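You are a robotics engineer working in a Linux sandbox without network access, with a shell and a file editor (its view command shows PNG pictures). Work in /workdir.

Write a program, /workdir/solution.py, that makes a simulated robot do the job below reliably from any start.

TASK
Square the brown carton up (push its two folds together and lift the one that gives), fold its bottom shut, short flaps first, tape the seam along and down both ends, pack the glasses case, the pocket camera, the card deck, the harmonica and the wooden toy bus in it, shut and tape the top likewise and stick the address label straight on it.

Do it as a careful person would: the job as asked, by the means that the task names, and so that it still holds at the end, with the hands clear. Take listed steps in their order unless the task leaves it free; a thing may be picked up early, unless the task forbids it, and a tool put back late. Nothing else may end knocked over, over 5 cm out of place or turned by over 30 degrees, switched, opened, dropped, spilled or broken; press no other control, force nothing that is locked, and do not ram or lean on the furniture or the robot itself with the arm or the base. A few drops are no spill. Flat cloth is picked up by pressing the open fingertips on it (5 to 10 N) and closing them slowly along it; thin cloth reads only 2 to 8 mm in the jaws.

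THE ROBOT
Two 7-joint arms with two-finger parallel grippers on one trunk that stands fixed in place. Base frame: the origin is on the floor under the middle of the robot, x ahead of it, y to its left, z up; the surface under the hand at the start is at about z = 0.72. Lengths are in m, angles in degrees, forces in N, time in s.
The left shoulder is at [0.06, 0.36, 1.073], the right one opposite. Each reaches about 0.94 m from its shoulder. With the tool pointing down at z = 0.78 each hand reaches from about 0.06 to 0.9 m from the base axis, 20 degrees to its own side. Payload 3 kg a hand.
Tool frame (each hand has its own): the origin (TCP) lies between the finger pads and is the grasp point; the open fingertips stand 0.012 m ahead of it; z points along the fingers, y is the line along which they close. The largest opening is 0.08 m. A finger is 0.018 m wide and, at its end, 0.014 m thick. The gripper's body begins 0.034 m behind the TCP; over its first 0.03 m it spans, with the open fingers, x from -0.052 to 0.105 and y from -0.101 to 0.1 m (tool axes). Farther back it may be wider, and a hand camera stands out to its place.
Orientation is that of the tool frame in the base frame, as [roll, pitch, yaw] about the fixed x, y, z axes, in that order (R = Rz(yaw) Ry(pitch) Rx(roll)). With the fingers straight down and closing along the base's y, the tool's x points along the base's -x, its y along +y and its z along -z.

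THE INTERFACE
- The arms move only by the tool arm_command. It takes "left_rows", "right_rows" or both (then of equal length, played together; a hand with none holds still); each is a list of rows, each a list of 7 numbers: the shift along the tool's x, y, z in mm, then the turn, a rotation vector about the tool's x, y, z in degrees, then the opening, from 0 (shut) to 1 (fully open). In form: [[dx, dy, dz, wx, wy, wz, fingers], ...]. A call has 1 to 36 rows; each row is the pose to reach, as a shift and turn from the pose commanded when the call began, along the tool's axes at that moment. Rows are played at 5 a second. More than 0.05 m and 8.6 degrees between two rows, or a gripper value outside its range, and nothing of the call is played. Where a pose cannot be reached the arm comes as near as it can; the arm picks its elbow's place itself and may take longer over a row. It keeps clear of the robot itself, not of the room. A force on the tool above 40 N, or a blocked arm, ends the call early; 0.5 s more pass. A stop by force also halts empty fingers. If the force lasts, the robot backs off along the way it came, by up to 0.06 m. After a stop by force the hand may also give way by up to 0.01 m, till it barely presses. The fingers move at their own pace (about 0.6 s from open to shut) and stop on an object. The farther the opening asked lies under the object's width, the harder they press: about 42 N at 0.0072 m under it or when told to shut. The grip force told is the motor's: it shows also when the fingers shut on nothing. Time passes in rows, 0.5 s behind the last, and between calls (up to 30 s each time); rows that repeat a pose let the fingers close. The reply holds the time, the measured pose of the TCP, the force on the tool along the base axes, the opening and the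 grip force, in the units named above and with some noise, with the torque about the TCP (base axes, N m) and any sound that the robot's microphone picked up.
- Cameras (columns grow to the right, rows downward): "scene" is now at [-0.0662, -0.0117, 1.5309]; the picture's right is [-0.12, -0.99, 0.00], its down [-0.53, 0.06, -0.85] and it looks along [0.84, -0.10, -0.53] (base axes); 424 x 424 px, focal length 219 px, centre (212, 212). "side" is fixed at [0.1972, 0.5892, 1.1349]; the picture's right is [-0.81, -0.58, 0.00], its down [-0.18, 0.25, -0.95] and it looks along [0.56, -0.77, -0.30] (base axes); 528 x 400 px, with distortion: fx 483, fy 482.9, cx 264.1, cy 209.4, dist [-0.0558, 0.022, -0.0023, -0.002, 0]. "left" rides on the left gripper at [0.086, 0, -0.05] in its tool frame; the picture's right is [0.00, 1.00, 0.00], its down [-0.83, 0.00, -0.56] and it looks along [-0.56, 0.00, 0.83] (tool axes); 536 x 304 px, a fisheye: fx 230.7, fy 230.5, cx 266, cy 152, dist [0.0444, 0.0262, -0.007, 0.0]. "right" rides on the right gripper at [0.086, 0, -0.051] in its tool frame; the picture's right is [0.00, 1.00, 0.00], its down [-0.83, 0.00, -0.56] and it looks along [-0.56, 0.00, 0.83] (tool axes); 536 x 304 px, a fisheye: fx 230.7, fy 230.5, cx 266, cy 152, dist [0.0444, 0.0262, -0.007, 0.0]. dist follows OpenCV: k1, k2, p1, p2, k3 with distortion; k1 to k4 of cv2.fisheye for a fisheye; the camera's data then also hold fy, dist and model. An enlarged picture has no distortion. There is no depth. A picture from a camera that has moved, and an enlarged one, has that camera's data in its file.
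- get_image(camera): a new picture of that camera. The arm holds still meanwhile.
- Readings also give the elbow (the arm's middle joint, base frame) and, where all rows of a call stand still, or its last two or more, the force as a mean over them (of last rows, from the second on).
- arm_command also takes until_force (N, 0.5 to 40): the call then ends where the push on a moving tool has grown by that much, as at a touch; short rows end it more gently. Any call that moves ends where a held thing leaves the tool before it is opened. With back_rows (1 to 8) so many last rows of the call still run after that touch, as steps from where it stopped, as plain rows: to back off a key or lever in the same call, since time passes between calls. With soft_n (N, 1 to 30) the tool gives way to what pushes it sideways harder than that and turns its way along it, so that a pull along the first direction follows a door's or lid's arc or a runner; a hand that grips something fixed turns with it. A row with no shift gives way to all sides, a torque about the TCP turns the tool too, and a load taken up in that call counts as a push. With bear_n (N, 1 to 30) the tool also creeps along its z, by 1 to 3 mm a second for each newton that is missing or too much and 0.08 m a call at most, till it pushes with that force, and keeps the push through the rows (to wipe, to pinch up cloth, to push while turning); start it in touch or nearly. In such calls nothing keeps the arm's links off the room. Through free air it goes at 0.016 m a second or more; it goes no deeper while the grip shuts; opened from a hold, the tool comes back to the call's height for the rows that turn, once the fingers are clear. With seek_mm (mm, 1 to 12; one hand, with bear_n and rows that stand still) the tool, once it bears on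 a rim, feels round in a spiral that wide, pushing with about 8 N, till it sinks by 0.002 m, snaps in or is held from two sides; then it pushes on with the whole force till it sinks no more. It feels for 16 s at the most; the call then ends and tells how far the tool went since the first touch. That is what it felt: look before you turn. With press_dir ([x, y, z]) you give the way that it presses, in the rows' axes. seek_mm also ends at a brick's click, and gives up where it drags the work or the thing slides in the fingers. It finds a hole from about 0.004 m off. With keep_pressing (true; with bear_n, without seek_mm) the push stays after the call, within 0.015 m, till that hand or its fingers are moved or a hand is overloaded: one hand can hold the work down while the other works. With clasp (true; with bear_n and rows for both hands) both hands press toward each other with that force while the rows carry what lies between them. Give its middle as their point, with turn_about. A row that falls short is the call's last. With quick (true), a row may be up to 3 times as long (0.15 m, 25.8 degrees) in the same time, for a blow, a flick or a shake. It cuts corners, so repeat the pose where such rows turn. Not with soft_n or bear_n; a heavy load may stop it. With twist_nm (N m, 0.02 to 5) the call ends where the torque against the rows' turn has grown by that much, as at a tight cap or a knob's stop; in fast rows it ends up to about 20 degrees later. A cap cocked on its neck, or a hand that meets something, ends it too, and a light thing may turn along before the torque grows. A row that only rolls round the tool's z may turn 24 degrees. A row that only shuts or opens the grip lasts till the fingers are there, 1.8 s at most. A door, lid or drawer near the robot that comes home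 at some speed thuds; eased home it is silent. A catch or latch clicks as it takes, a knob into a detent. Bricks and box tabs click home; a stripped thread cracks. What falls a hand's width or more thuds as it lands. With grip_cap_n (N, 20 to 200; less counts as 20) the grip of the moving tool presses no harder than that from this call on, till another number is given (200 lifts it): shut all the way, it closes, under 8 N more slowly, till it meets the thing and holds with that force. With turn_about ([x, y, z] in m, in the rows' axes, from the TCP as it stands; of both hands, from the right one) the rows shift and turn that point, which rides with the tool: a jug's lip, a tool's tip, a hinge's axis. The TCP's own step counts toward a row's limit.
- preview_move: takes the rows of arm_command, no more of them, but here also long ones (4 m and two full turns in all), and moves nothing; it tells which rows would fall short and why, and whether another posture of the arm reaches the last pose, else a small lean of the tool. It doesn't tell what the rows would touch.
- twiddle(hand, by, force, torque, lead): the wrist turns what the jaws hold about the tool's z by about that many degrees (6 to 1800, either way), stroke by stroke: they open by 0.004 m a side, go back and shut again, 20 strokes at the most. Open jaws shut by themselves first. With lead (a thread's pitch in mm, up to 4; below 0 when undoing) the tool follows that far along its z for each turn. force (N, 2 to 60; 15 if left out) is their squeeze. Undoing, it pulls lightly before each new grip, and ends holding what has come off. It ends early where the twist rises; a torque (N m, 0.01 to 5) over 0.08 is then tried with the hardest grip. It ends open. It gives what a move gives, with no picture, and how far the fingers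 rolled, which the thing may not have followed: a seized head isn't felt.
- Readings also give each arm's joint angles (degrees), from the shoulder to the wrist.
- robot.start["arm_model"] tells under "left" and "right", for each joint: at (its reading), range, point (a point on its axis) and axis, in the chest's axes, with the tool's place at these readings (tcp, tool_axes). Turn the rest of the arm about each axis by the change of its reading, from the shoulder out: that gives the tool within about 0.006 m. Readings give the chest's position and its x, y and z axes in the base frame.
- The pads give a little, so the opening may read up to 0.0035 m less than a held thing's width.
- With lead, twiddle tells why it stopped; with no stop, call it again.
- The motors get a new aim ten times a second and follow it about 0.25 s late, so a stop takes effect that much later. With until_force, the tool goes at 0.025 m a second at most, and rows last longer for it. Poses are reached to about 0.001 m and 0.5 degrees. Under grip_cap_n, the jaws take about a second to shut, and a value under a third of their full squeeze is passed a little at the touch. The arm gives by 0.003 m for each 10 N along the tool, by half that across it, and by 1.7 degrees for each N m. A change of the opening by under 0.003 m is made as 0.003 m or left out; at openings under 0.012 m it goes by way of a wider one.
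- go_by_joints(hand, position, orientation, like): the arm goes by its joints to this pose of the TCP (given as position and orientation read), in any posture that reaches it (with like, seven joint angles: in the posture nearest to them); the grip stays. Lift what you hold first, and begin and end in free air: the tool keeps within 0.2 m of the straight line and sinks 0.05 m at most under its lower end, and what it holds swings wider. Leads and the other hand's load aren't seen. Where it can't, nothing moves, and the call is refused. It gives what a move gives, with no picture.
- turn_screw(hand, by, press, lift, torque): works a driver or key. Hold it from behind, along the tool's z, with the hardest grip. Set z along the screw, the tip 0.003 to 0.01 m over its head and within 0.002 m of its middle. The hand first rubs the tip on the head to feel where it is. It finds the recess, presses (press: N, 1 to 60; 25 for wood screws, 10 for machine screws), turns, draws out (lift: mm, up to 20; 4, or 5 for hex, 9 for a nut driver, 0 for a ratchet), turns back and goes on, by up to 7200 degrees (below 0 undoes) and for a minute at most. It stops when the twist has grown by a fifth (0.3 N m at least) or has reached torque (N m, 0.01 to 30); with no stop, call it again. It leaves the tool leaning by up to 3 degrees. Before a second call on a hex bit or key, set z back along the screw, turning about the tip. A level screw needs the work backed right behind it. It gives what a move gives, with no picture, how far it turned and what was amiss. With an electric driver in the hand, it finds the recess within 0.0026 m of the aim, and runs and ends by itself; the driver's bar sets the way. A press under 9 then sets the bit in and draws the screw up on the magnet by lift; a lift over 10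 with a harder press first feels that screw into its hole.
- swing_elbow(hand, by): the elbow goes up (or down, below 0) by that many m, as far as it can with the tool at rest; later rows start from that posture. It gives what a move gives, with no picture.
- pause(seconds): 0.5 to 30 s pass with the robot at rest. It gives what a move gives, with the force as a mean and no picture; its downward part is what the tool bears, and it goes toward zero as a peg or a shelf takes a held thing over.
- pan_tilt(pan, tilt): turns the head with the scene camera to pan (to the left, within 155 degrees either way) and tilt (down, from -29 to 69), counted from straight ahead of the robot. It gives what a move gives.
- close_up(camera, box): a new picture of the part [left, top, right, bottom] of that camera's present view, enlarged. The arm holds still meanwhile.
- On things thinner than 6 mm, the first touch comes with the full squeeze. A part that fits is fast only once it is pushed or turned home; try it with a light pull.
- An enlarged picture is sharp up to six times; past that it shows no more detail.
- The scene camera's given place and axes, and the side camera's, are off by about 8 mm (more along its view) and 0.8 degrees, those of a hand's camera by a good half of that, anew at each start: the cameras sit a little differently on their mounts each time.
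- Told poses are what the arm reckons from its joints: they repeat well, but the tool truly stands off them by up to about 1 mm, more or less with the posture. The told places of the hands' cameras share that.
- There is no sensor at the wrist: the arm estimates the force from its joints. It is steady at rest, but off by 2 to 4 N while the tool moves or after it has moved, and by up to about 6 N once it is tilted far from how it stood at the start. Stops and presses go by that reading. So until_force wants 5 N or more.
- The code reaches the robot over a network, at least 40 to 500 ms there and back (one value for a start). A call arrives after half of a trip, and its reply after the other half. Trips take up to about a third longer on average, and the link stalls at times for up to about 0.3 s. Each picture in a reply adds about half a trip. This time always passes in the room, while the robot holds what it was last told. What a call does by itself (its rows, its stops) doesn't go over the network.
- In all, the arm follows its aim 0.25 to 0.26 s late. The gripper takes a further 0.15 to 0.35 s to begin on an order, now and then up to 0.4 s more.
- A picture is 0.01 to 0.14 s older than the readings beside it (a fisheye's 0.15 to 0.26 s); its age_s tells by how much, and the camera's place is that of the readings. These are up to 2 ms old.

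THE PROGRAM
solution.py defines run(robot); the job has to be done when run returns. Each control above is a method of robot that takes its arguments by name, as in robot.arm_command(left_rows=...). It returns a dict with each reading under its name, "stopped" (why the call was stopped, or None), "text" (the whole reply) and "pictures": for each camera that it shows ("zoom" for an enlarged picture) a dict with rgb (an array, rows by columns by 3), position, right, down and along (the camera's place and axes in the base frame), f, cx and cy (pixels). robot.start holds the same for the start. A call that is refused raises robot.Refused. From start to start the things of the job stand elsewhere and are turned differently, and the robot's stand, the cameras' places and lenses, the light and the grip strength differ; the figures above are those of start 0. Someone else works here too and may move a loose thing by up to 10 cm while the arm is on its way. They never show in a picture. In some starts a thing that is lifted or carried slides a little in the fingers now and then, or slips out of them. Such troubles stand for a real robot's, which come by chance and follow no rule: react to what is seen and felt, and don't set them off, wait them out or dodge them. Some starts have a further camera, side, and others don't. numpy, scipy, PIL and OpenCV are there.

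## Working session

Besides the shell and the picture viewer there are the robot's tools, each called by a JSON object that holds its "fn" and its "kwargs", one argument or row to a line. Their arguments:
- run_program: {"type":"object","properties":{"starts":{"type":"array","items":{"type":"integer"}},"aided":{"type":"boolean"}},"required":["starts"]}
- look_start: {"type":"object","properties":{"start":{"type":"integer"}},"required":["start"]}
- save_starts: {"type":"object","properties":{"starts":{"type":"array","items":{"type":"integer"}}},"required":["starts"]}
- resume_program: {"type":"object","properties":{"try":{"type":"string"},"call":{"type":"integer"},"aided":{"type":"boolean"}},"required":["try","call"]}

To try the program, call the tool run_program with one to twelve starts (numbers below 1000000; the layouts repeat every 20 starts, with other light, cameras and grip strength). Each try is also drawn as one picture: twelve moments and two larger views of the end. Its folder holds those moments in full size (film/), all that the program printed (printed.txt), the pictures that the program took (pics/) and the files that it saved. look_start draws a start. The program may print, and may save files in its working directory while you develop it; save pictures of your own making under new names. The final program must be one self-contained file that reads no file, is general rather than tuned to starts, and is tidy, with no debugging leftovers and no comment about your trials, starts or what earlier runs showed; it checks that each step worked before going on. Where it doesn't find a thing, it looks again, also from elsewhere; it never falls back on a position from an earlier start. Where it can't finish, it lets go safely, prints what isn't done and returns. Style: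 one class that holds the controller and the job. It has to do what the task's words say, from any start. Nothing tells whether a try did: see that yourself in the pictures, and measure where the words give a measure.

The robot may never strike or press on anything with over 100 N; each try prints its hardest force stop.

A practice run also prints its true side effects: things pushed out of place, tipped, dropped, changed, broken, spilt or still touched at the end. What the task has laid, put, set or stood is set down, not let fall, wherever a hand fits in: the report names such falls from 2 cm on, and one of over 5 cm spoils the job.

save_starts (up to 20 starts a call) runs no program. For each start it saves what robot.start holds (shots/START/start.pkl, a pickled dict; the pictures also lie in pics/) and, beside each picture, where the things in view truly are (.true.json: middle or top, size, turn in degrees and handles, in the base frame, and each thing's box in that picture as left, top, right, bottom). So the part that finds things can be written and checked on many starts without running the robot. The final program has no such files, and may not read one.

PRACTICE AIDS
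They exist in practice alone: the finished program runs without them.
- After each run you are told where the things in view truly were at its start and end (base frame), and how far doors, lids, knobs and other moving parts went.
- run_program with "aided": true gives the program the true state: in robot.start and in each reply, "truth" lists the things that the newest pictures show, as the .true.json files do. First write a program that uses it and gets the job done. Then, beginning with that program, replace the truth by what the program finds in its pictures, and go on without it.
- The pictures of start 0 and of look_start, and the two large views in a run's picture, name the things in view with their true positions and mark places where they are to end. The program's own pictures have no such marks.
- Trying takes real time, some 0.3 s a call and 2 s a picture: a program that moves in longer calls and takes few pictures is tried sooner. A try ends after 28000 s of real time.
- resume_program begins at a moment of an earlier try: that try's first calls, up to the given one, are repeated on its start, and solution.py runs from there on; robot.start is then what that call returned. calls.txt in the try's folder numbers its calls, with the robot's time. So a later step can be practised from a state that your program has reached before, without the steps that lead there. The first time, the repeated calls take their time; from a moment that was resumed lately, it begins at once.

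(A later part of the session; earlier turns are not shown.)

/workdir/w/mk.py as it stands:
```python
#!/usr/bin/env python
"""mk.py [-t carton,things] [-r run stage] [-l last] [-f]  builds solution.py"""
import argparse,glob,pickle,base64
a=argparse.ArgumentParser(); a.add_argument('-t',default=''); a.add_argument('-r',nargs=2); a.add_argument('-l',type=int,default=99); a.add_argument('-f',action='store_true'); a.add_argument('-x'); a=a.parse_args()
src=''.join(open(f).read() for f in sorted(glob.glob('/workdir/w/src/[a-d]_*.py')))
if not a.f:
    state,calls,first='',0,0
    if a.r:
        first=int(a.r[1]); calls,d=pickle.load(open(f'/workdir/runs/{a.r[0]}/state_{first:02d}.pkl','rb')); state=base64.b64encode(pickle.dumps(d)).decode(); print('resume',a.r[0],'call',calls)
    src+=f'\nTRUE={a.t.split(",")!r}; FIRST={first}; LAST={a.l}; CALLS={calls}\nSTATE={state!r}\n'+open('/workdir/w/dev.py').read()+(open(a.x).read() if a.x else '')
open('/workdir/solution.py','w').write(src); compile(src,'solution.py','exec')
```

```bash
cd /workdir; wc -l w/src/*.py w/dev.py w/mk.py; ls runs | tail -10
```

```text
   42 w/src/a_head.py
  233 w/src/b_geom.py
  341 w/src/c_vision.py
  833 w/src/d_job.py
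  125 w/dev.py
   11 w/mk.py
 1585 total
075_start8
076_start0
076_start11
076_start14
076_start17
076_start2
076_start5
077_start11
078_start17
079_start17
```

```bash
cd /workdir; cat w/src/a_head.py w/src/b_geom.py
```

```text
"""Make up a carton, pack it, tape it and label it with two arms.

Things are found by fitting simple solids to their outlines against the green work board. The same
fit first calibrates the cameras. Lengths are in m, angles in degrees, forces in N.
"""
from itertools import product

import cv2
import numpy as np
from scipy.spatial.transform import Rotation

HANDS, CAMERAS, SIDE = ("left", "right"), ("left", "right", "scene"), {"left": 1, "right": -1}
UP = np.array([0.0, 0.0, 1.0])
DOWN = np.diag([-1.0, 1.0, -1.0])

# The carton: half its inner length and width, its card, its flaps, and half a wall's height at a
# long and at a short flap's crease.
HALF_LONG, HALF_SHORT, CARD, FLAP = 0.11, 0.08, 0.0035, 0.081
CREASE_LONG, CREASE_SHORT = 0.0505, 0.0465
WALL_LONG, WALL_SHORT = HALF_LONG + CARD / 2, HALF_SHORT + CARD / 2

# How high the carton's middle is when it stands on open flaps and on its shut bottom.
MIDDLE = {"inverted": CREASE_LONG + FLAP, "upright": CREASE_LONG + CARD / 2}

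# Where the arms work best on the carton (x, y, direction of its length).
FOLD_PLACE, TAPE_PLACE = (0.68, -0.13, 90.0), (0.688, -0.187, -22.5)
FLIP_PLACE, PACK_PLACE = (0.69, -0.14, -12.0), (0.684, -0.22, 90.0)

# The goods in packing order: size, colour, the grasp's height and greatest sideways lean, then how each
# is laid in the carton: the hand's lean (it is pushed to that end afterwards) and the grasp's height.
GOODS = {
    "card deck": dict(size=(0.087, 0.056, 0.02), colour="blue", grasp=0.019, lean=8, tip=25, laid=0.031),
    "pocket camera": dict(size=(0.092, 0.053, 0.02), colour="grey", grasp=0.019, lean=8, tip=-24, laid=0.035),
    "glasses case": dict(size=(0.143, 0.053, 0.034), colour="red", grasp=0.02, lean=12, tip=0, laid=0.02),
    "toy bus": dict(size=(0.088, 0.031, 0.034), colour="yellow", grasp=0.029, lean=20, tip=0, laid=0.063),
    "harmonica": dict(size=(0.099, 0.025, 0.017), colour="grey", grasp=0.018, lean=8, tip=0, laid=0.086),
}

# The tape gun on its side, from the point where it is gripped: x along the handle. Then the label.
GUN_GRIP, GUN_GRIP_HEIGHT, GUN_ROLLER = 0.005, 0.0275, np.array([0.185, -0.034, 0.0015])
GUN_NEAR_HEADING = -18.0
LABEL_LENGTH, LABEL_WIDTH, LABEL_HEIGHT, LABEL_PINCH = 0.114, 0.076, 0.075, 0.022


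# ---------------------------------------------------------------------------------------- geometry

def unit(v):
    v = np.asarray(v, float)
    return v / np.linalg.norm(v, axis=-1, keepdims=True)


def sin(angle):
    return np.sin(np.radians(angle))


def cos(angle):
    return np.cos(np.radians(angle))


def about(axis, angle):
    return Rotation.from_rotvec(np.asarray(axis, float) * angle, degrees=True).as_matrix()


def rx(angle):
    return about([1, 0, 0], angle)


def ry(angle):
    return about([0, 1, 0], angle)


def rz(angle):
    return about([0, 0, 1], angle)


def heading(angle):
    return np.array([cos(angle), sin(angle), 0.0])


def wrap(angle, centre=0.0, period=180.0):
    """The angle that equals this one but for whole periods and lies nearest to centre."""
    return centre + (angle - centre + period / 2) % period - period / 2


def frame(z, x):
    z = unit(z)
    x = unit(x - z * (x @ z))
    return np.column_stack([x, np.cross(z, x), z])


def at(point, z):
    return np.array([point[0], point[1], z])


# A solid is a convex prism: an array [2, n, 3] of the corners of its two ends.

def slab(corner, u, v, w):
    ring = corner + np.array([0 * u, u, u + v, v])
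    return np.array([ring, ring + w])


def block(length, width, low, high, x=0.0, y=0.0, bevel=0.0):
    a, b = length / 2, width / 2
    half = [(a, bevel - b), (a, b - bevel), (a - bevel, b), (bevel - a, b)] if bevel else [(a, -b), (a, b)]
    ring = half + [(-p, -q) for p, q in half]
    return np.array([[(x + p, y + q, z) for p, q in ring] for z in (low, high)])


def drum(radius, low, high, x=0.0, y=0.0):
    return np.array([[(x + radius * cos(a), y + radius * sin(a), z) for a in range(0, 360, 12)] for z in (low, high)])


def placed(solids, position, turn):
    return [s @ turn.T + position for s in solids]


def faces(solid):
    """Outward normals and offsets of a solid's sides, then of its two ends."""
    low, high = solid
    along = np.roll(low, -1, 0) - low
    end = np.cross(along[0], along[1])
    normals = unit(np.vstack([np.cross(along, high - low), end, end]))
    points = np.vstack([low, low[0], high[0]])
    normals *= np.sign(np.sum(normals * (points - solid.mean((0, 1))), 1))[:, None]
    return normals, np.sum(normals * points, 1)


def hides(solid, eye, points):
    """Which points lie in or behind the solid, seen from eye."""
    normals, offsets = faces(solid)
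    slope = (points - eye) @ normals.T
    cross = (offsets - normals @ eye) / np.where(np.abs(slope) < 1e-12, 1e-12, slope)
    enter = np.where(slope < 0, cross, 0).max(1)
    leave = np.where(slope >= 0, cross, 1).min(1)
    return np.maximum(enter, 0) < np.minimum(leave, 1)


def clearance(points, solids):
    """The least distance (a lower bound) from any of the points to any of the solids."""
    return min(((points @ n.T - d).max(-1).min() for n, d in map(faces, solids)), default=1.0)


def wall_line(corner, k):
    """Where the inside of a wall begins, how it runs, and its outward direction; walls go +y, -x, -y, +x."""
    a, b = np.array([HALF_LONG, 0, 0]), HALF_SHORT * heading(corner)
    ring = [a + b, b - a, -a - b, a - b]
    run = ring[(k + 1) % 4] - ring[k]
    return ring[k], run, unit([run[1], -run[0], 0])


def flap_solid(corner, k, side, fold):
    """The upper (side 1) or lower (-1) flap of a wall, folded in by an angle."""
    start, run, out = wall_line(corner, k)
    reach, face = side * UP * cos(fold) - out * sin(fold), out * cos(fold) + side * UP * sin(fold)
    root = start + unit(run) * 0.003 + (out - face) * CARD / 2 + side * UP * (CREASE_SHORT if k % 2 else CREASE_LONG)
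    return slab(root, run - unit(run) * 0.006, reach * FLAP, face * CARD)


def carton_solids(corner=90.0, upper=(0, 0, 0, 0), lower=0.0):
    """Each wall and its two flaps about the carton's middle, x along it; corner is the angle between the walls."""
    solids = []
    for k in range(4):
        start, run, out = wall_line(corner, k)
        solids += [slab(start - UP * CREASE_LONG, run, out * CARD, UP * 2 * CREASE_LONG),
                   flap_solid(corner, k, 1, upper[k]), flap_solid(corner, k, -1, lower)]
    return solids


def hand_solids(opening):
    """A hand in its tool's axes: two fingers, body, the bulge behind it, camera and wrist."""
    gap = opening * 0.04
    fingers = [np.array([[(x, side * (gap + y), z) for y, z in
                          ((0, 0.012), (0.014, 0.012), (0.024, -0.012), (0.024, -0.034), (0, -0.034))]
                         for x in (-0.01, 0.01)]) for side in (-1, 1)]
    camera = np.array([[(x, y, z) for x, z in ((0.096, -0.05), (0.105, -0.068), (0.07, -0.11), (0.02, -0.11),
                                               (0.02, -0.06), (0.07, -0.04))] for y in (-0.022, 0.022)])
    return fingers + [block(0.044, 0.2, -0.11, -0.034), block(0.032, 0.05, -0.085, -0.044, x=-0.036),
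                      camera, block(0.09, 0.09, -0.26, -0.108, bevel=0.026)]


def edge_points(solids):
    points = []
    for low, high in solids:
        for a, b in zip(np.vstack([low, low, high]), np.vstack([high, np.roll(low, 1, 0), np.roll(high, 1, 0)])):
            points.append(np.linspace(a, b, int(np.linalg.norm(b - a) / 0.012) + 2))
    return np.vstack(points)


def thing_bodies(name, place, floor):
    """The bodies of one of the goods, the tape gun or the label, at a place (x, y, direction)."""
    if name == "tape gun":
        bodies = [[block(0.127, 0.02, 0.014, 0.044, x=-0.0395)], [drum(0.0533, 0.007, 0.0555, 0.0835, 0.0273)],
                  [drum(0.038, 0.055, 0.056, 0.0835, 0.0273)]]
    elif name == "label":
        bodies = [[block(LABEL_LENGTH + 0.001, LABEL_WIDTH + 0.0005, LABEL_HEIGHT, LABEL_HEIGHT + 0.001)]]
    else:
        length, width, height = GOODS[name]["size"]
        bodies = [[block(length, width, 0.006 if name == "toy bus" else 0, height)]]
        if name == "glasses case":
            bodies = [[block(length, width, 0.01, 0.025, bevel=0.008),
                       block(length - 0.014, width - 0.014, 0.002, height, bevel=0.005)]]
    return [placed(body, at(place, floor), rz(place[2])) for body in bodies]


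def carton_body(form, values, floor):
    """The carton's solids. values: x, y, direction, corner angle and the four upper flaps' angles."""
    if form == "lying":
        turn = rz(values[2]) @ np.array([[0, 0, -1.0], [-1, 0, 0], [0, 1, 0]])
        return placed(carton_solids(values[3]), at(values, floor + CARD + HALF_SHORT * sin(values[3])), turn)
    solids = carton_solids(values[3], values[4:8], 90 if form == "upright" else 0)
    return placed(solids, at(values, floor + MIDDLE[form]), rz(values[2]))


def obstacle(name, place, floor):
    """The room that a thing takes up; the label's includes its feeder."""
    if name == "tape gun":
        solids = [block(0.135, 0.03, 0, 0.046, x=-0.04), block(0.175, 0.126, 0, 0.058, 0.115, 0.017)]
    elif name == "label":
        solids = [block(0.12, 0.12, 0, LABEL_HEIGHT + 0.001, x=0.026),
                  block(LABEL_LENGTH, LABEL_WIDTH, LABEL_HEIGHT - 0.005, LABEL_HEIGHT + 0.001)]
    else:
        length, width, height = GOODS[name]["size"]
        solids = [block(length + 0.002, width + 0.004, 0, max(height, 0.028 if name == "pocket camera" else 0.02))]
    return placed(solids, at(place, floor), rz(place[2]))


def stretch(hand, position, turn):
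    """How far the arm's wrist joint is from its shoulder (0.719 at most), and where it is."""
    shoulder = np.array([0.06, 0.36 * SIDE[hand], 1.073])
    offset = position - 0.2104 * turn[:, 2] - shoulder
    offset -= 0.088 * unit(offset - turn[:, 2] * (offset @ turn[:, 2]))
    return np.linalg.norm(offset), shoulder + offset


def within_reach(hand, pose):
    """The pose, drawn toward the robot as far as the arm's length asks."""
    position, turn, opening = pose
    while stretch(hand, position, turn)[0] > 0.695:
        position = position + 0.01 * unit(at([0.06, 0.36 * SIDE[hand]], position[2]) - position)
    return position, turn, opening


def split_turn(hand, turn):
    """A hand's orientation as its lean from upright (a rotation vector) and a yaw within its wrist's range."""
    axis = np.cross(-UP, turn[:, 2])
    lean = axis / max(np.linalg.norm(axis), 1e-12) * np.degrees(np.arctan2(np.linalg.norm(axis), -turn[2, 2]))
    level = about(lean, -1) @ turn @ DOWN
    return np.r_[lean, wrap(np.degrees(np.arctan2(level[1, 0], level[0, 0])), -30 * SIDE[hand], 360)]


def join_turn(parts):
    return about(parts[:3], 1) @ rz(parts[3]) @ DOWN


def grasp_turn(direction, tilt=0.0, lean=0.0):
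    """A hand with its camera opposite a direction, tilted toward that direction and leaning across it."""
    return rz(direction) @ rx(lean) @ ry(tilt) @ DOWN


def touching(point, normal, turn, press=0.0, opening=0.0):
    """The pose in which the fingertips lie on a surface, pressed into it by a distance."""
    local = np.abs(turn.T @ normal)
    standoff = 0.009 * local[0] + (0.014 + 0.04 * opening) * local[1]
    return point + normal * (standoff - press) - turn[:, 2] * 0.012, turn, opening


def moved(pose, shift=(0, 0, 0), opening=None):
    return pose[0] + shift, pose[1], pose[2] if opening is None else opening


def tween(keys, count):
    """count rows that run evenly through a table of keys, the first left out."""
    keys = np.array(keys, float)
    return np.column_stack([np.interp(np.linspace(0, len(keys) - 1, count + 1)[1:], range(len(keys)), column)
                            for column in keys.T])
```

```bash
cd /workdir; cat w/src/c_vision.py
```

```text
# ------------------------------------------------------------------------------------------ vision

def make_view(camera, picture):
    """A picture with its camera's data, and how green each pixel is."""
    rgb = picture["rgb"].astype(np.float32)
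    smooth = cv2.GaussianBlur(rgb, (0, 0), 0.8)
    green = (smooth[..., 1] - smooth[..., [0, 2]].max(-1)) / (smooth[..., 1] + 12)
    level = np.median(green[green > 0.08]) if np.mean(green > 0.08) > 0.01 else 0.2
    return dict(camera=camera, rgb=rgb, green=np.clip(green / level * 1.6 - 0.2, 0, 1).astype(np.float32),
                eye=np.array(picture["position"], float),
                axes=np.column_stack([picture["right"], picture["down"], picture["along"]]),
                focal=np.array([picture["f"], picture.get("fy", picture["f"])]),
                centre=np.array([picture["cx"], picture["cy"]]) - 0.5,
                dist=picture["dist"] if picture.get("model") == "fisheye" else None, blind=[])


def corrected(view, error):
    """The view with its camera shifted and turned along its own axes."""
    turn = Rotation.from_rotvec(error[3:], degrees=True).as_matrix()
    return dict(view, eye=view["eye"] + view["axes"] @ error[:3], axes=view["axes"] @ turn)


def project(view, points):
    ray = (points - view["eye"]) @ view["axes"]
    if view["dist"] is None:
        return view["centre"] + view["focal"] * ray[..., :2] / np.maximum(ray[..., 2:], 1e-3)
    radius = np.linalg.norm(ray[..., :2], axis=-1, keepdims=True) + 1e-12
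    angle = np.minimum(np.arctan2(radius, ray[..., 2:]), 1.6)
    bent = angle * (1 + sum(k * angle ** (2 * i + 2) for i, k in enumerate(view["dist"])))
    return view["centre"] + view["focal"] * ray[..., :2] * bent / radius


def in_picture(view, pixels, margin=0):
    height, width = view["green"].shape
    inside = np.all((pixels >= margin) & (pixels <= [width - 1 - margin, height - 1 - margin]), -1)
    if view["dist"] is not None:
        inside &= np.linalg.norm(pixels - view["centre"], axis=-1) < 1.1 * view["focal"][0]
    return inside


def lookup(image, pixels):
    pixels = pixels.astype(np.float32)
    return cv2.remap(image, pixels[..., 0], pixels[..., 1], cv2.INTER_LINEAR, borderMode=cv2.BORDER_REPLICATE)


def corners_of(bodies):
    return np.vstack([solid.reshape(-1, 3) for body in bodies for solid in body])


def outline(view, bodies, others=(), spacing=0.005):
    """Points on the visible outlines of bodies, each of which is a list of solids of one colour.

    A point is given by two indices into the stacked corners, its fraction of the way between them, the
    outward direction across the line of sight, and the number of its body.
    """
    eye, found, first = view["eye"], [], 0
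    solids = [(number, solid) for number, body in enumerate(bodies) for solid in body]
    for number, solid in solids:
        n = solid.shape[1]
        normals, offsets = faces(solid)
        front = normals @ eye > offsets
        for k in range(n):
            j = (k + 1) % n
            for a, b, f, g in ((k, j, k, n), (n + k, n + j, k, n + 1), (j, n + j, k, j)):
                if front[f] != front[g]:
                    found.append((first + a, first + b, number, *(normals[f] + normals[g])))
        first += 2 * n
    found = np.array(found)
    corners, ends = corners_of(bodies), found[:, :2].astype(int)
    counts = (np.linalg.norm(corners[ends[:, 1]] - corners[ends[:, 0]], axis=1) / spacing + 0.25).astype(int)
    fraction = np.concatenate([(np.arange(c) + 0.5) / max(c, 1) for c in counts])[:, None]
    found, ends = np.repeat(found, counts, 0), np.repeat(ends, counts, 0)
    run = corners[ends[:, 1]] - corners[ends[:, 0]]
    points = corners[ends[:, 0]] + run * fraction
    sight = unit(points - eye)
    out = unit(np.cross(run, sight))
    out *= np.sign(np.sum(out * found[:, 3:], 1))[:, None]
    keep = in_picture(view, project(view, points), 4)
    for number, solid in solids + [(-1, solid) for solid in [*others, *view["blind"]]]:
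        depth = np.where(found[:, 2:3] == number, 0.012, -0.012)
        for beside in (0.0005, 0.004):
            keep &= ~hides(solid, eye, points + out * beside + sight * depth)
    return dict(ends=ends[keep], fraction=fraction[keep], points=points[keep], out=out[keep],
                along=unit(run[keep]), body=found[keep, 2].astype(int))


def edge_strength(view, line, offsets):
    """Colour contrast and the rise in green, outward across outline points, at offsets in pixels."""
    pixels = project(view, line["points"])
    along = unit(project(view, line["points"] + line["along"] * 1e-4) - pixels)
    normal = along[:, ::-1] * [1, -1]
    gain = np.sum((project(view, line["points"] + line["out"] * 1e-4) - pixels) * normal, 1) / 1e-4
    normal *= np.sign(gain)[:, None]
    track = pixels[:, None] + normal[:, None] * offsets[:, None]

    def sample(image, shift):
        return sum(lookup(image, track + (normal * shift + along * s)[:, None]) for s in (-1.2, 0, 1.2)) / 3

    inner, outer = sample(view["rgb"], -0.9), sample(view["rgb"], 0.9)
    contrast = np.linalg.norm(outer - inner, axis=-1) / (np.linalg.norm(outer + inner, axis=-1) / 2 + 100)
    return pixels, normal, np.abs(gain), contrast, sample(view["green"], 2.5) - sample(view["green"], -2.5)


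def match(view, line, reach, polarity, plain):
    """The likeliest edge within reach of each outline point, with a weight for it."""
    distance = np.linalg.norm(line["points"] - view["eye"], axis=1)
    span = np.maximum(reach * view["focal"][0] / distance, 2.0)
    offsets = np.arange(-np.ceil(span.max()) - 1, np.ceil(span.max()) + 1.1, 0.5)
    pixels, normal, gain, contrast, rise = edge_strength(view, line, offsets)
    trust = np.clip(rise * polarity[:, None], 0, 1) + plain
    peak = (contrast >= np.roll(contrast, 1, 1)) & (contrast > np.roll(contrast, -1, 1))
    score = np.sqrt(contrast) * trust * peak * np.clip(1 - 0.6 * (offsets / span[:, None]) ** 2, 0, 1)
    score[np.abs(offsets) > span[:, None]] = 0
    rows, best = np.arange(len(pixels)), np.clip(score.argmax(1), 1, len(offsets) - 2)
    before, here, after = (contrast[rows, best + k] for k in (-1, 0, 1))
    offset = offsets[best] + np.clip(0.25 * (before - after) / (before - 2 * here + after - 1e-9), -0.5, 0.5)
    weight = (score[rows, best] > 0) * np.minimum(trust[rows, best], 1) * np.clip(here / 0.08 - 0.25, 0, 1)
    return dict(line, normal=normal, target=pixels + normal * offset[:, None], weight=weight, gain=gain)


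def fit(views, model, guess, spread, reaches, others=(), plain=0.0, lens=None, inside_green=0):
    """Move the model's parameters till its outlines lie on edges in the views.

    spread tells how far each parameter may be off, reaches how far edges are sought in each round,
    plain what an edge counts that has no green behind it. lens(values, view) gives a view whose camera
    depends on the parameters. The first inside_green bodies are green themselves. Returns the values
    and the length of outline, as a share of the visible one, that met an edge.
    """
    guess, spread = np.array(guess, float), np.array(spread, float)
    lens = lens or (lambda values, view: view)
    values, share = guess.copy(), 0.0
    for reach in reaches:
        bodies, matches = model(values), []
        for view in views:
            line = outline(lens(values, view), bodies, others)
            if len(line["points"]):
                polarity = np.where(line["body"] < inside_green, -1, 1)
                matches.append((view, match(lens(values, view), line, reach, polarity, plain)))
        if not matches:
            return values, 0.0
        weight = np.concatenate([m["weight"] for _, m in matches])
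        gain = np.concatenate([m["gain"] for _, m in matches])

        def misses(trial):
            corners, found = corners_of(model(trial)), []
            for view, m in matches:
                points = corners[m["ends"][:, 0]] * (1 - m["fraction"]) + corners[m["ends"][:, 1]] * m["fraction"]
                found.append(np.sum((project(lens(trial, view), points) - m["target"]) * m["normal"], 1))
            return np.concatenate(found)

        miss = misses(values)
        slopes = np.column_stack([(misses(values + step) - miss) / 0.01 for step in np.diag(spread * 0.01)])
        scale, change = np.maximum(reach * gain / 3, 0.6), np.zeros(len(guess))
        for _ in range(8):
            trust = 0.3 * weight / (1 + ((miss + slopes @ change) / scale) ** 2) ** 2 / scale ** 2
            normal = slopes.T @ (slopes * trust[:, None]) + np.eye(len(guess))
            change = np.linalg.solve(normal, -slopes.T @ (trust * miss) - (values - guess) / spread)
        values = values + change * spread
        close = np.abs(miss + slopes @ change) < np.maximum(0.002 * gain, 1.0)
        share = float(np.mean(close * (weight > 0.15)))
    return values, share


def plan_of(views, centre, reach, z, layer, cell=0.002):
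    """A layer of each view laid onto a level grid; not a number where the view doesn't show it."""
    xs, ys = (np.arange(c - r, c + r, cell) for c, r in zip(centre[:2], np.broadcast_to(reach, 2)))
    grid = np.stack([*np.meshgrid(xs, ys, indexing="ij"), np.full((len(xs), len(ys)), z)], -1)
    plans = []
    for view in views:
        pixels = project(view, grid)
        seen = in_picture(view, pixels)
        for solid in view["blind"]:
            seen &= ~hides(solid, view["eye"], grid.reshape(-1, 3)).reshape(seen.shape)
        plans.append(np.where(seen, lookup(layer(view), pixels), np.nan))
    return grid, np.array(plans)


def best_place(grid, inside, around, length, width, angles, rim=0.012):
    """The place and angle of a rectangle with the most of inside under it and of around about it."""
    cell = grid[1, 0, 0] - grid[0, 0, 0]
    half = int((np.hypot(length, width) / 2 + 1.5 * rim) / cell) + 1
    x, y = np.mgrid[-half:half + 1, -half:half + 1] * cell
    best = (-np.inf,)
    for angle in angles:
        beyond = np.maximum(np.abs(x * cos(angle) + y * sin(angle)) - length / 2,
                            np.abs(y * cos(angle) - x * sin(angle)) - width / 2)
        score = sum(cv2.filter2D(layer.astype(np.float32), -1, (mask / mask.sum()).astype(np.float32),
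                                 borderType=cv2.BORDER_CONSTANT)
                    for layer, mask in ((inside, (beyond < 0) * (1 + 3.0 * (beyond > -rim))),
                                        (around, (beyond > 0) & (beyond < rim))))
        k = np.unravel_index(score.argmax(), score.shape)
        best = max(best, (float(score[k]), grid[k][0], grid[k][1], angle))
    return np.array(best[1:]), best[0]


def colour_layer(view, colour):
    """How well each pixel has a colour, from 0 to 1."""
    rgb = cv2.GaussianBlur(view["rgb"], (0, 0), 1.0)
    red, green, blue = rgb.transpose(2, 0, 1)
    top = rgb.max(-1) + 12
    excess = {"red": (red - np.maximum(green, blue)) / top - 0.28,
              "blue": (blue - np.maximum(red, green)) / top - 0.1,
              "yellow": (np.minimum(red, green) - blue - np.abs(red - green)) / top - 0.14,
              "grey": 0.32 - (rgb.max(-1) - rgb.min(-1)) / top,
              "dark": 0.65 - top / 267}[colour]
    return np.clip(excess / 0.16, 0, 1) * (1 - view["green"])


def free_plan(views, centre, reach, z, cell):
    """Where some view sees the green board through a level plane."""
    grid, plans = plan_of(views, centre, reach, z, lambda view: view["green"], cell)
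    return grid, np.where(np.isnan(plans), 0, plans).max(0)


def mean_plan(views, centre, reach, z, layer, cell=0.002):
    grid, plans = plan_of(views, centre, reach, z, layer, cell)
    return grid, np.nansum(plans, 0) / np.maximum(np.sum(~np.isnan(plans), 0), 1)


def find_board(views, z):
    """The work board's x, y, direction, depth and length, or None."""
    grid, green = mean_plan(views, (0.75, 0.0), (0.45, 1.0), z, lambda view: view["green"] * view["rgb"][..., 1], 0.005)
    mask = cv2.morphologyEx((green > max(0.4 * np.percentile(green, 97), 30)).astype(np.uint8), cv2.MORPH_OPEN,
                            np.ones((3, 3)))
    count, labels, stats, _ = cv2.connectedComponentsWithStats(cv2.dilate(mask, np.ones((13, 13))))
    if count < 2:
        return None
    points = grid[(labels == 1 + stats[1:, cv2.CC_STAT_AREA].argmax()) & (mask > 0)]
    (x, y), sides, angle = cv2.minAreaRect(points[:, :2].astype(np.float32))
    return np.array([x, y, wrap(angle + 90 * (sides[0] > sides[1])), *sorted(sides)]) if max(sides) > 0.6 else None


def calibrate(views, board, floor):
    """Fit the board, the flat carton and the cameras' errors together.

    Returns the board's values and height, the carton's values, the errors and the share that agrees.
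    """
    grid, green = mean_plan(views, board, (0.25, 0.5), floor + 0.008, lambda view: view["green"], 0.004)
    flat, _ = best_place(grid, 1 - green, green, 2 * (CREASE_LONG + FLAP), 2 * (HALF_LONG + HALF_SHORT),
                         board[2] + np.arange(-30, 31, 3))

    def model(values):
        return [placed([block(values[3], values[4], -0.009, 0)], at(values, values[5]), rz(values[2])),
                carton_body("lying", [*values[6:9], 2.0], values[5])]

    def errors(values):
        return dict(zip(CAMERAS, values[9:].reshape(3, 6)))

    spread = np.r_[0.02, 0.02, 2, 0.02, 0.02, 0.02, 0.02, 0.02, 3, np.repeat([0.005, 0.5, 0.005, 0.5, 0.012, 0.8], 3)]
    values, share = fit(views, model, np.r_[board, floor + 0.005, flat, np.zeros(18)], spread,
                        (0.025, 0.018, 0.012, 0.008, 0.005, 0.003, 0.002), inside_green=1,
                        lens=lambda values, view: corrected(view, errors(values)[view["camera"]]))
    return values[:5], values[5], np.r_[values[6:9], 2.0, np.zeros(4)], errors(values), share


def find_thing(views, name, centre, reach, floor, others):
    """The place (x, y, direction) of one of the goods, the gun or the label near a centre, or None."""
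    def plan(z, layer):
        return mean_plan(views, centre, reach, floor + z, layer)

    if name == "tape gun":
        grid, red = plan(0.04, lambda view: colour_layer(view, "red"))
        green = plan(0.04, lambda view: view["green"])[1]
        handle, score = best_place(grid, red - 1, green - 2 * red, 0.125, 0.024, range(-60, 61, 4))
        guess, plain = np.r_[handle[:2] + 0.0395 * heading(handle[2])[:2], handle[2]], 0.4
    elif name == "label":
        grid, dark = plan(LABEL_HEIGHT, lambda view: colour_layer(view, "dark"))
        grey = plan(LABEL_HEIGHT, lambda view: colour_layer(view, "grey"))[1]
        light = plan(LABEL_HEIGHT, lambda view: view["rgb"].min(-1) / 255)[1]
        guess, score = best_place(grid, grey + 2 * light - 1, grey * dark - 2 * light, LABEL_LENGTH, LABEL_WIDTH,
                                  range(-40, 41, 4))
        plain = 1.0
    else:
        length, width, height = GOODS[name]["size"]
        grid, green = plan(height * 0.7, lambda view: view["green"])
        colour = plan(height, lambda view: colour_layer(view, GOODS[name]["colour"]))[1]
        guess, score = best_place(grid, colour - 2 * green, green - colour, length, width, range(0, 180, 6))
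        plain = 0.3
    place, share = fit(views, lambda values: thing_bodies(name, values, floor), guess, (0.01, 0.01, 5),
                       (0.01, 0.006, 0.004, 0.0025), others, plain)
    return place, share, score


def flap_angles(views, form, values, floor, others):
    """For each upper flap in turn, the angle at which its free edges show best and no board shows through it."""
    values, angles, steps = values.copy(), np.arange(-70.0, 101, 2), np.linspace(0.05, 0.95, 10)
    spots = np.array([(s, 1) for s in np.linspace(0.03, 0.97, 20)] + [(e, s) for e in (0, 1) for s in steps[3:]]
                     + list(product(steps[1::2], (0.55, 0.85))))
    edge = np.arange(len(spots)) < 34
    for flap in (0, 2, 1, 3):
        if flap % 2 and values[[4, 6]].min() > 60:
            values[4 + flap] = 90
            continue
        solids = carton_body(form, values, floor)
        rings = np.mean(placed([flap_solid(values[3], flap, 1, angle) for angle in angles],
                               at(values, floor + MIDDLE[form]), rz(values[2])), 1)
        run, reach = rings[:, 1:2] - rings[:, :1], rings[:, 3:] - rings[:, :1]
        points = rings[:, :1] + run * spots[:, :1] + reach * spots[:, 1:]
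        along = unit(np.where(spots[:, 1:] == 1, run, reach)).reshape(-1, 3)
        points, score = points.reshape(-1, 3), -np.minimum(np.abs(angles - values[4 + flap]) / 8, 3)
        for view in views:
            sight = unit(points - view["eye"])
            seen = in_picture(view, project(view, points), 4)
            for solid in solids[:3 * flap + 1] + solids[3 * flap + 2:] + [*others, *view["blind"]]:
                seen &= ~hides(solid, view["eye"], points - sight * 0.004)
            line = dict(points=points, along=along, out=unit(np.cross(along, sight)))
            offsets = np.linspace(-1, 1, 7) * 0.003 * view["focal"][0] / np.linalg.norm(points[0] - view["eye"])
            pixels, _, _, contrast, _ = edge_strength(view, line, offsets)
            sharp = np.clip(contrast * (1 - 0.4 * np.linspace(-1, 1, 7) ** 2) / 0.08, 0, 1).max(1) - 0.55
            green = lookup(view["green"], pixels[None])[0]
            score += (seen * np.where(np.tile(edge, len(angles)), sharp, -2 * green)).reshape(len(angles), -1).sum(1)
        values[4 + flap] = angles[score.argmax()]
    return values


def fit_carton(views, form, guess, floor, others):
    """The carton's values (see carton_body) near a guess, and how much of its outline agrees with the views."""
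    def model(values):
        return [carton_body(form, values, floor)]

    def refine(values):
        return fit(views, model, values, (0.01, 0.01, 3, 3, 3, 3, 3, 3), (0.006, 0.004, 0.003), others, 0.3)

    rough, _ = fit(views, model, guess, (0.02, 0.02, 5, 4, 2, 2, 2, 2), (0.02, 0.012, 0.007), others, 0.15)
    if form == "lying":
        return refine(rough)
    kept, sought = refine(rough), refine(flap_angles(views, form, rough, floor, others))
    return sought if sought[1] > kept[1] + 0.01 else kept


def footprint(views, form, guess, reach, floor):
    """The guess, moved to where the carton hides the board."""
    grid, free = free_plan(views, guess, reach, floor + 0.004, 0.004)
    if form == "lying":
        size = 2 * (CREASE_LONG + FLAP), 2 * (HALF_LONG + HALF_SHORT * max(cos(guess[3]), 0) ** 3 + CARD)
    else:
        size = 2 * (HALF_LONG + CARD), 2 * (HALF_SHORT + CARD)
    place, _ = best_place(grid, -2 * free, free, *size, guess[2] + np.arange(-87, 90, 3), 0.016)
    return np.r_[place, guess[3:]]
```

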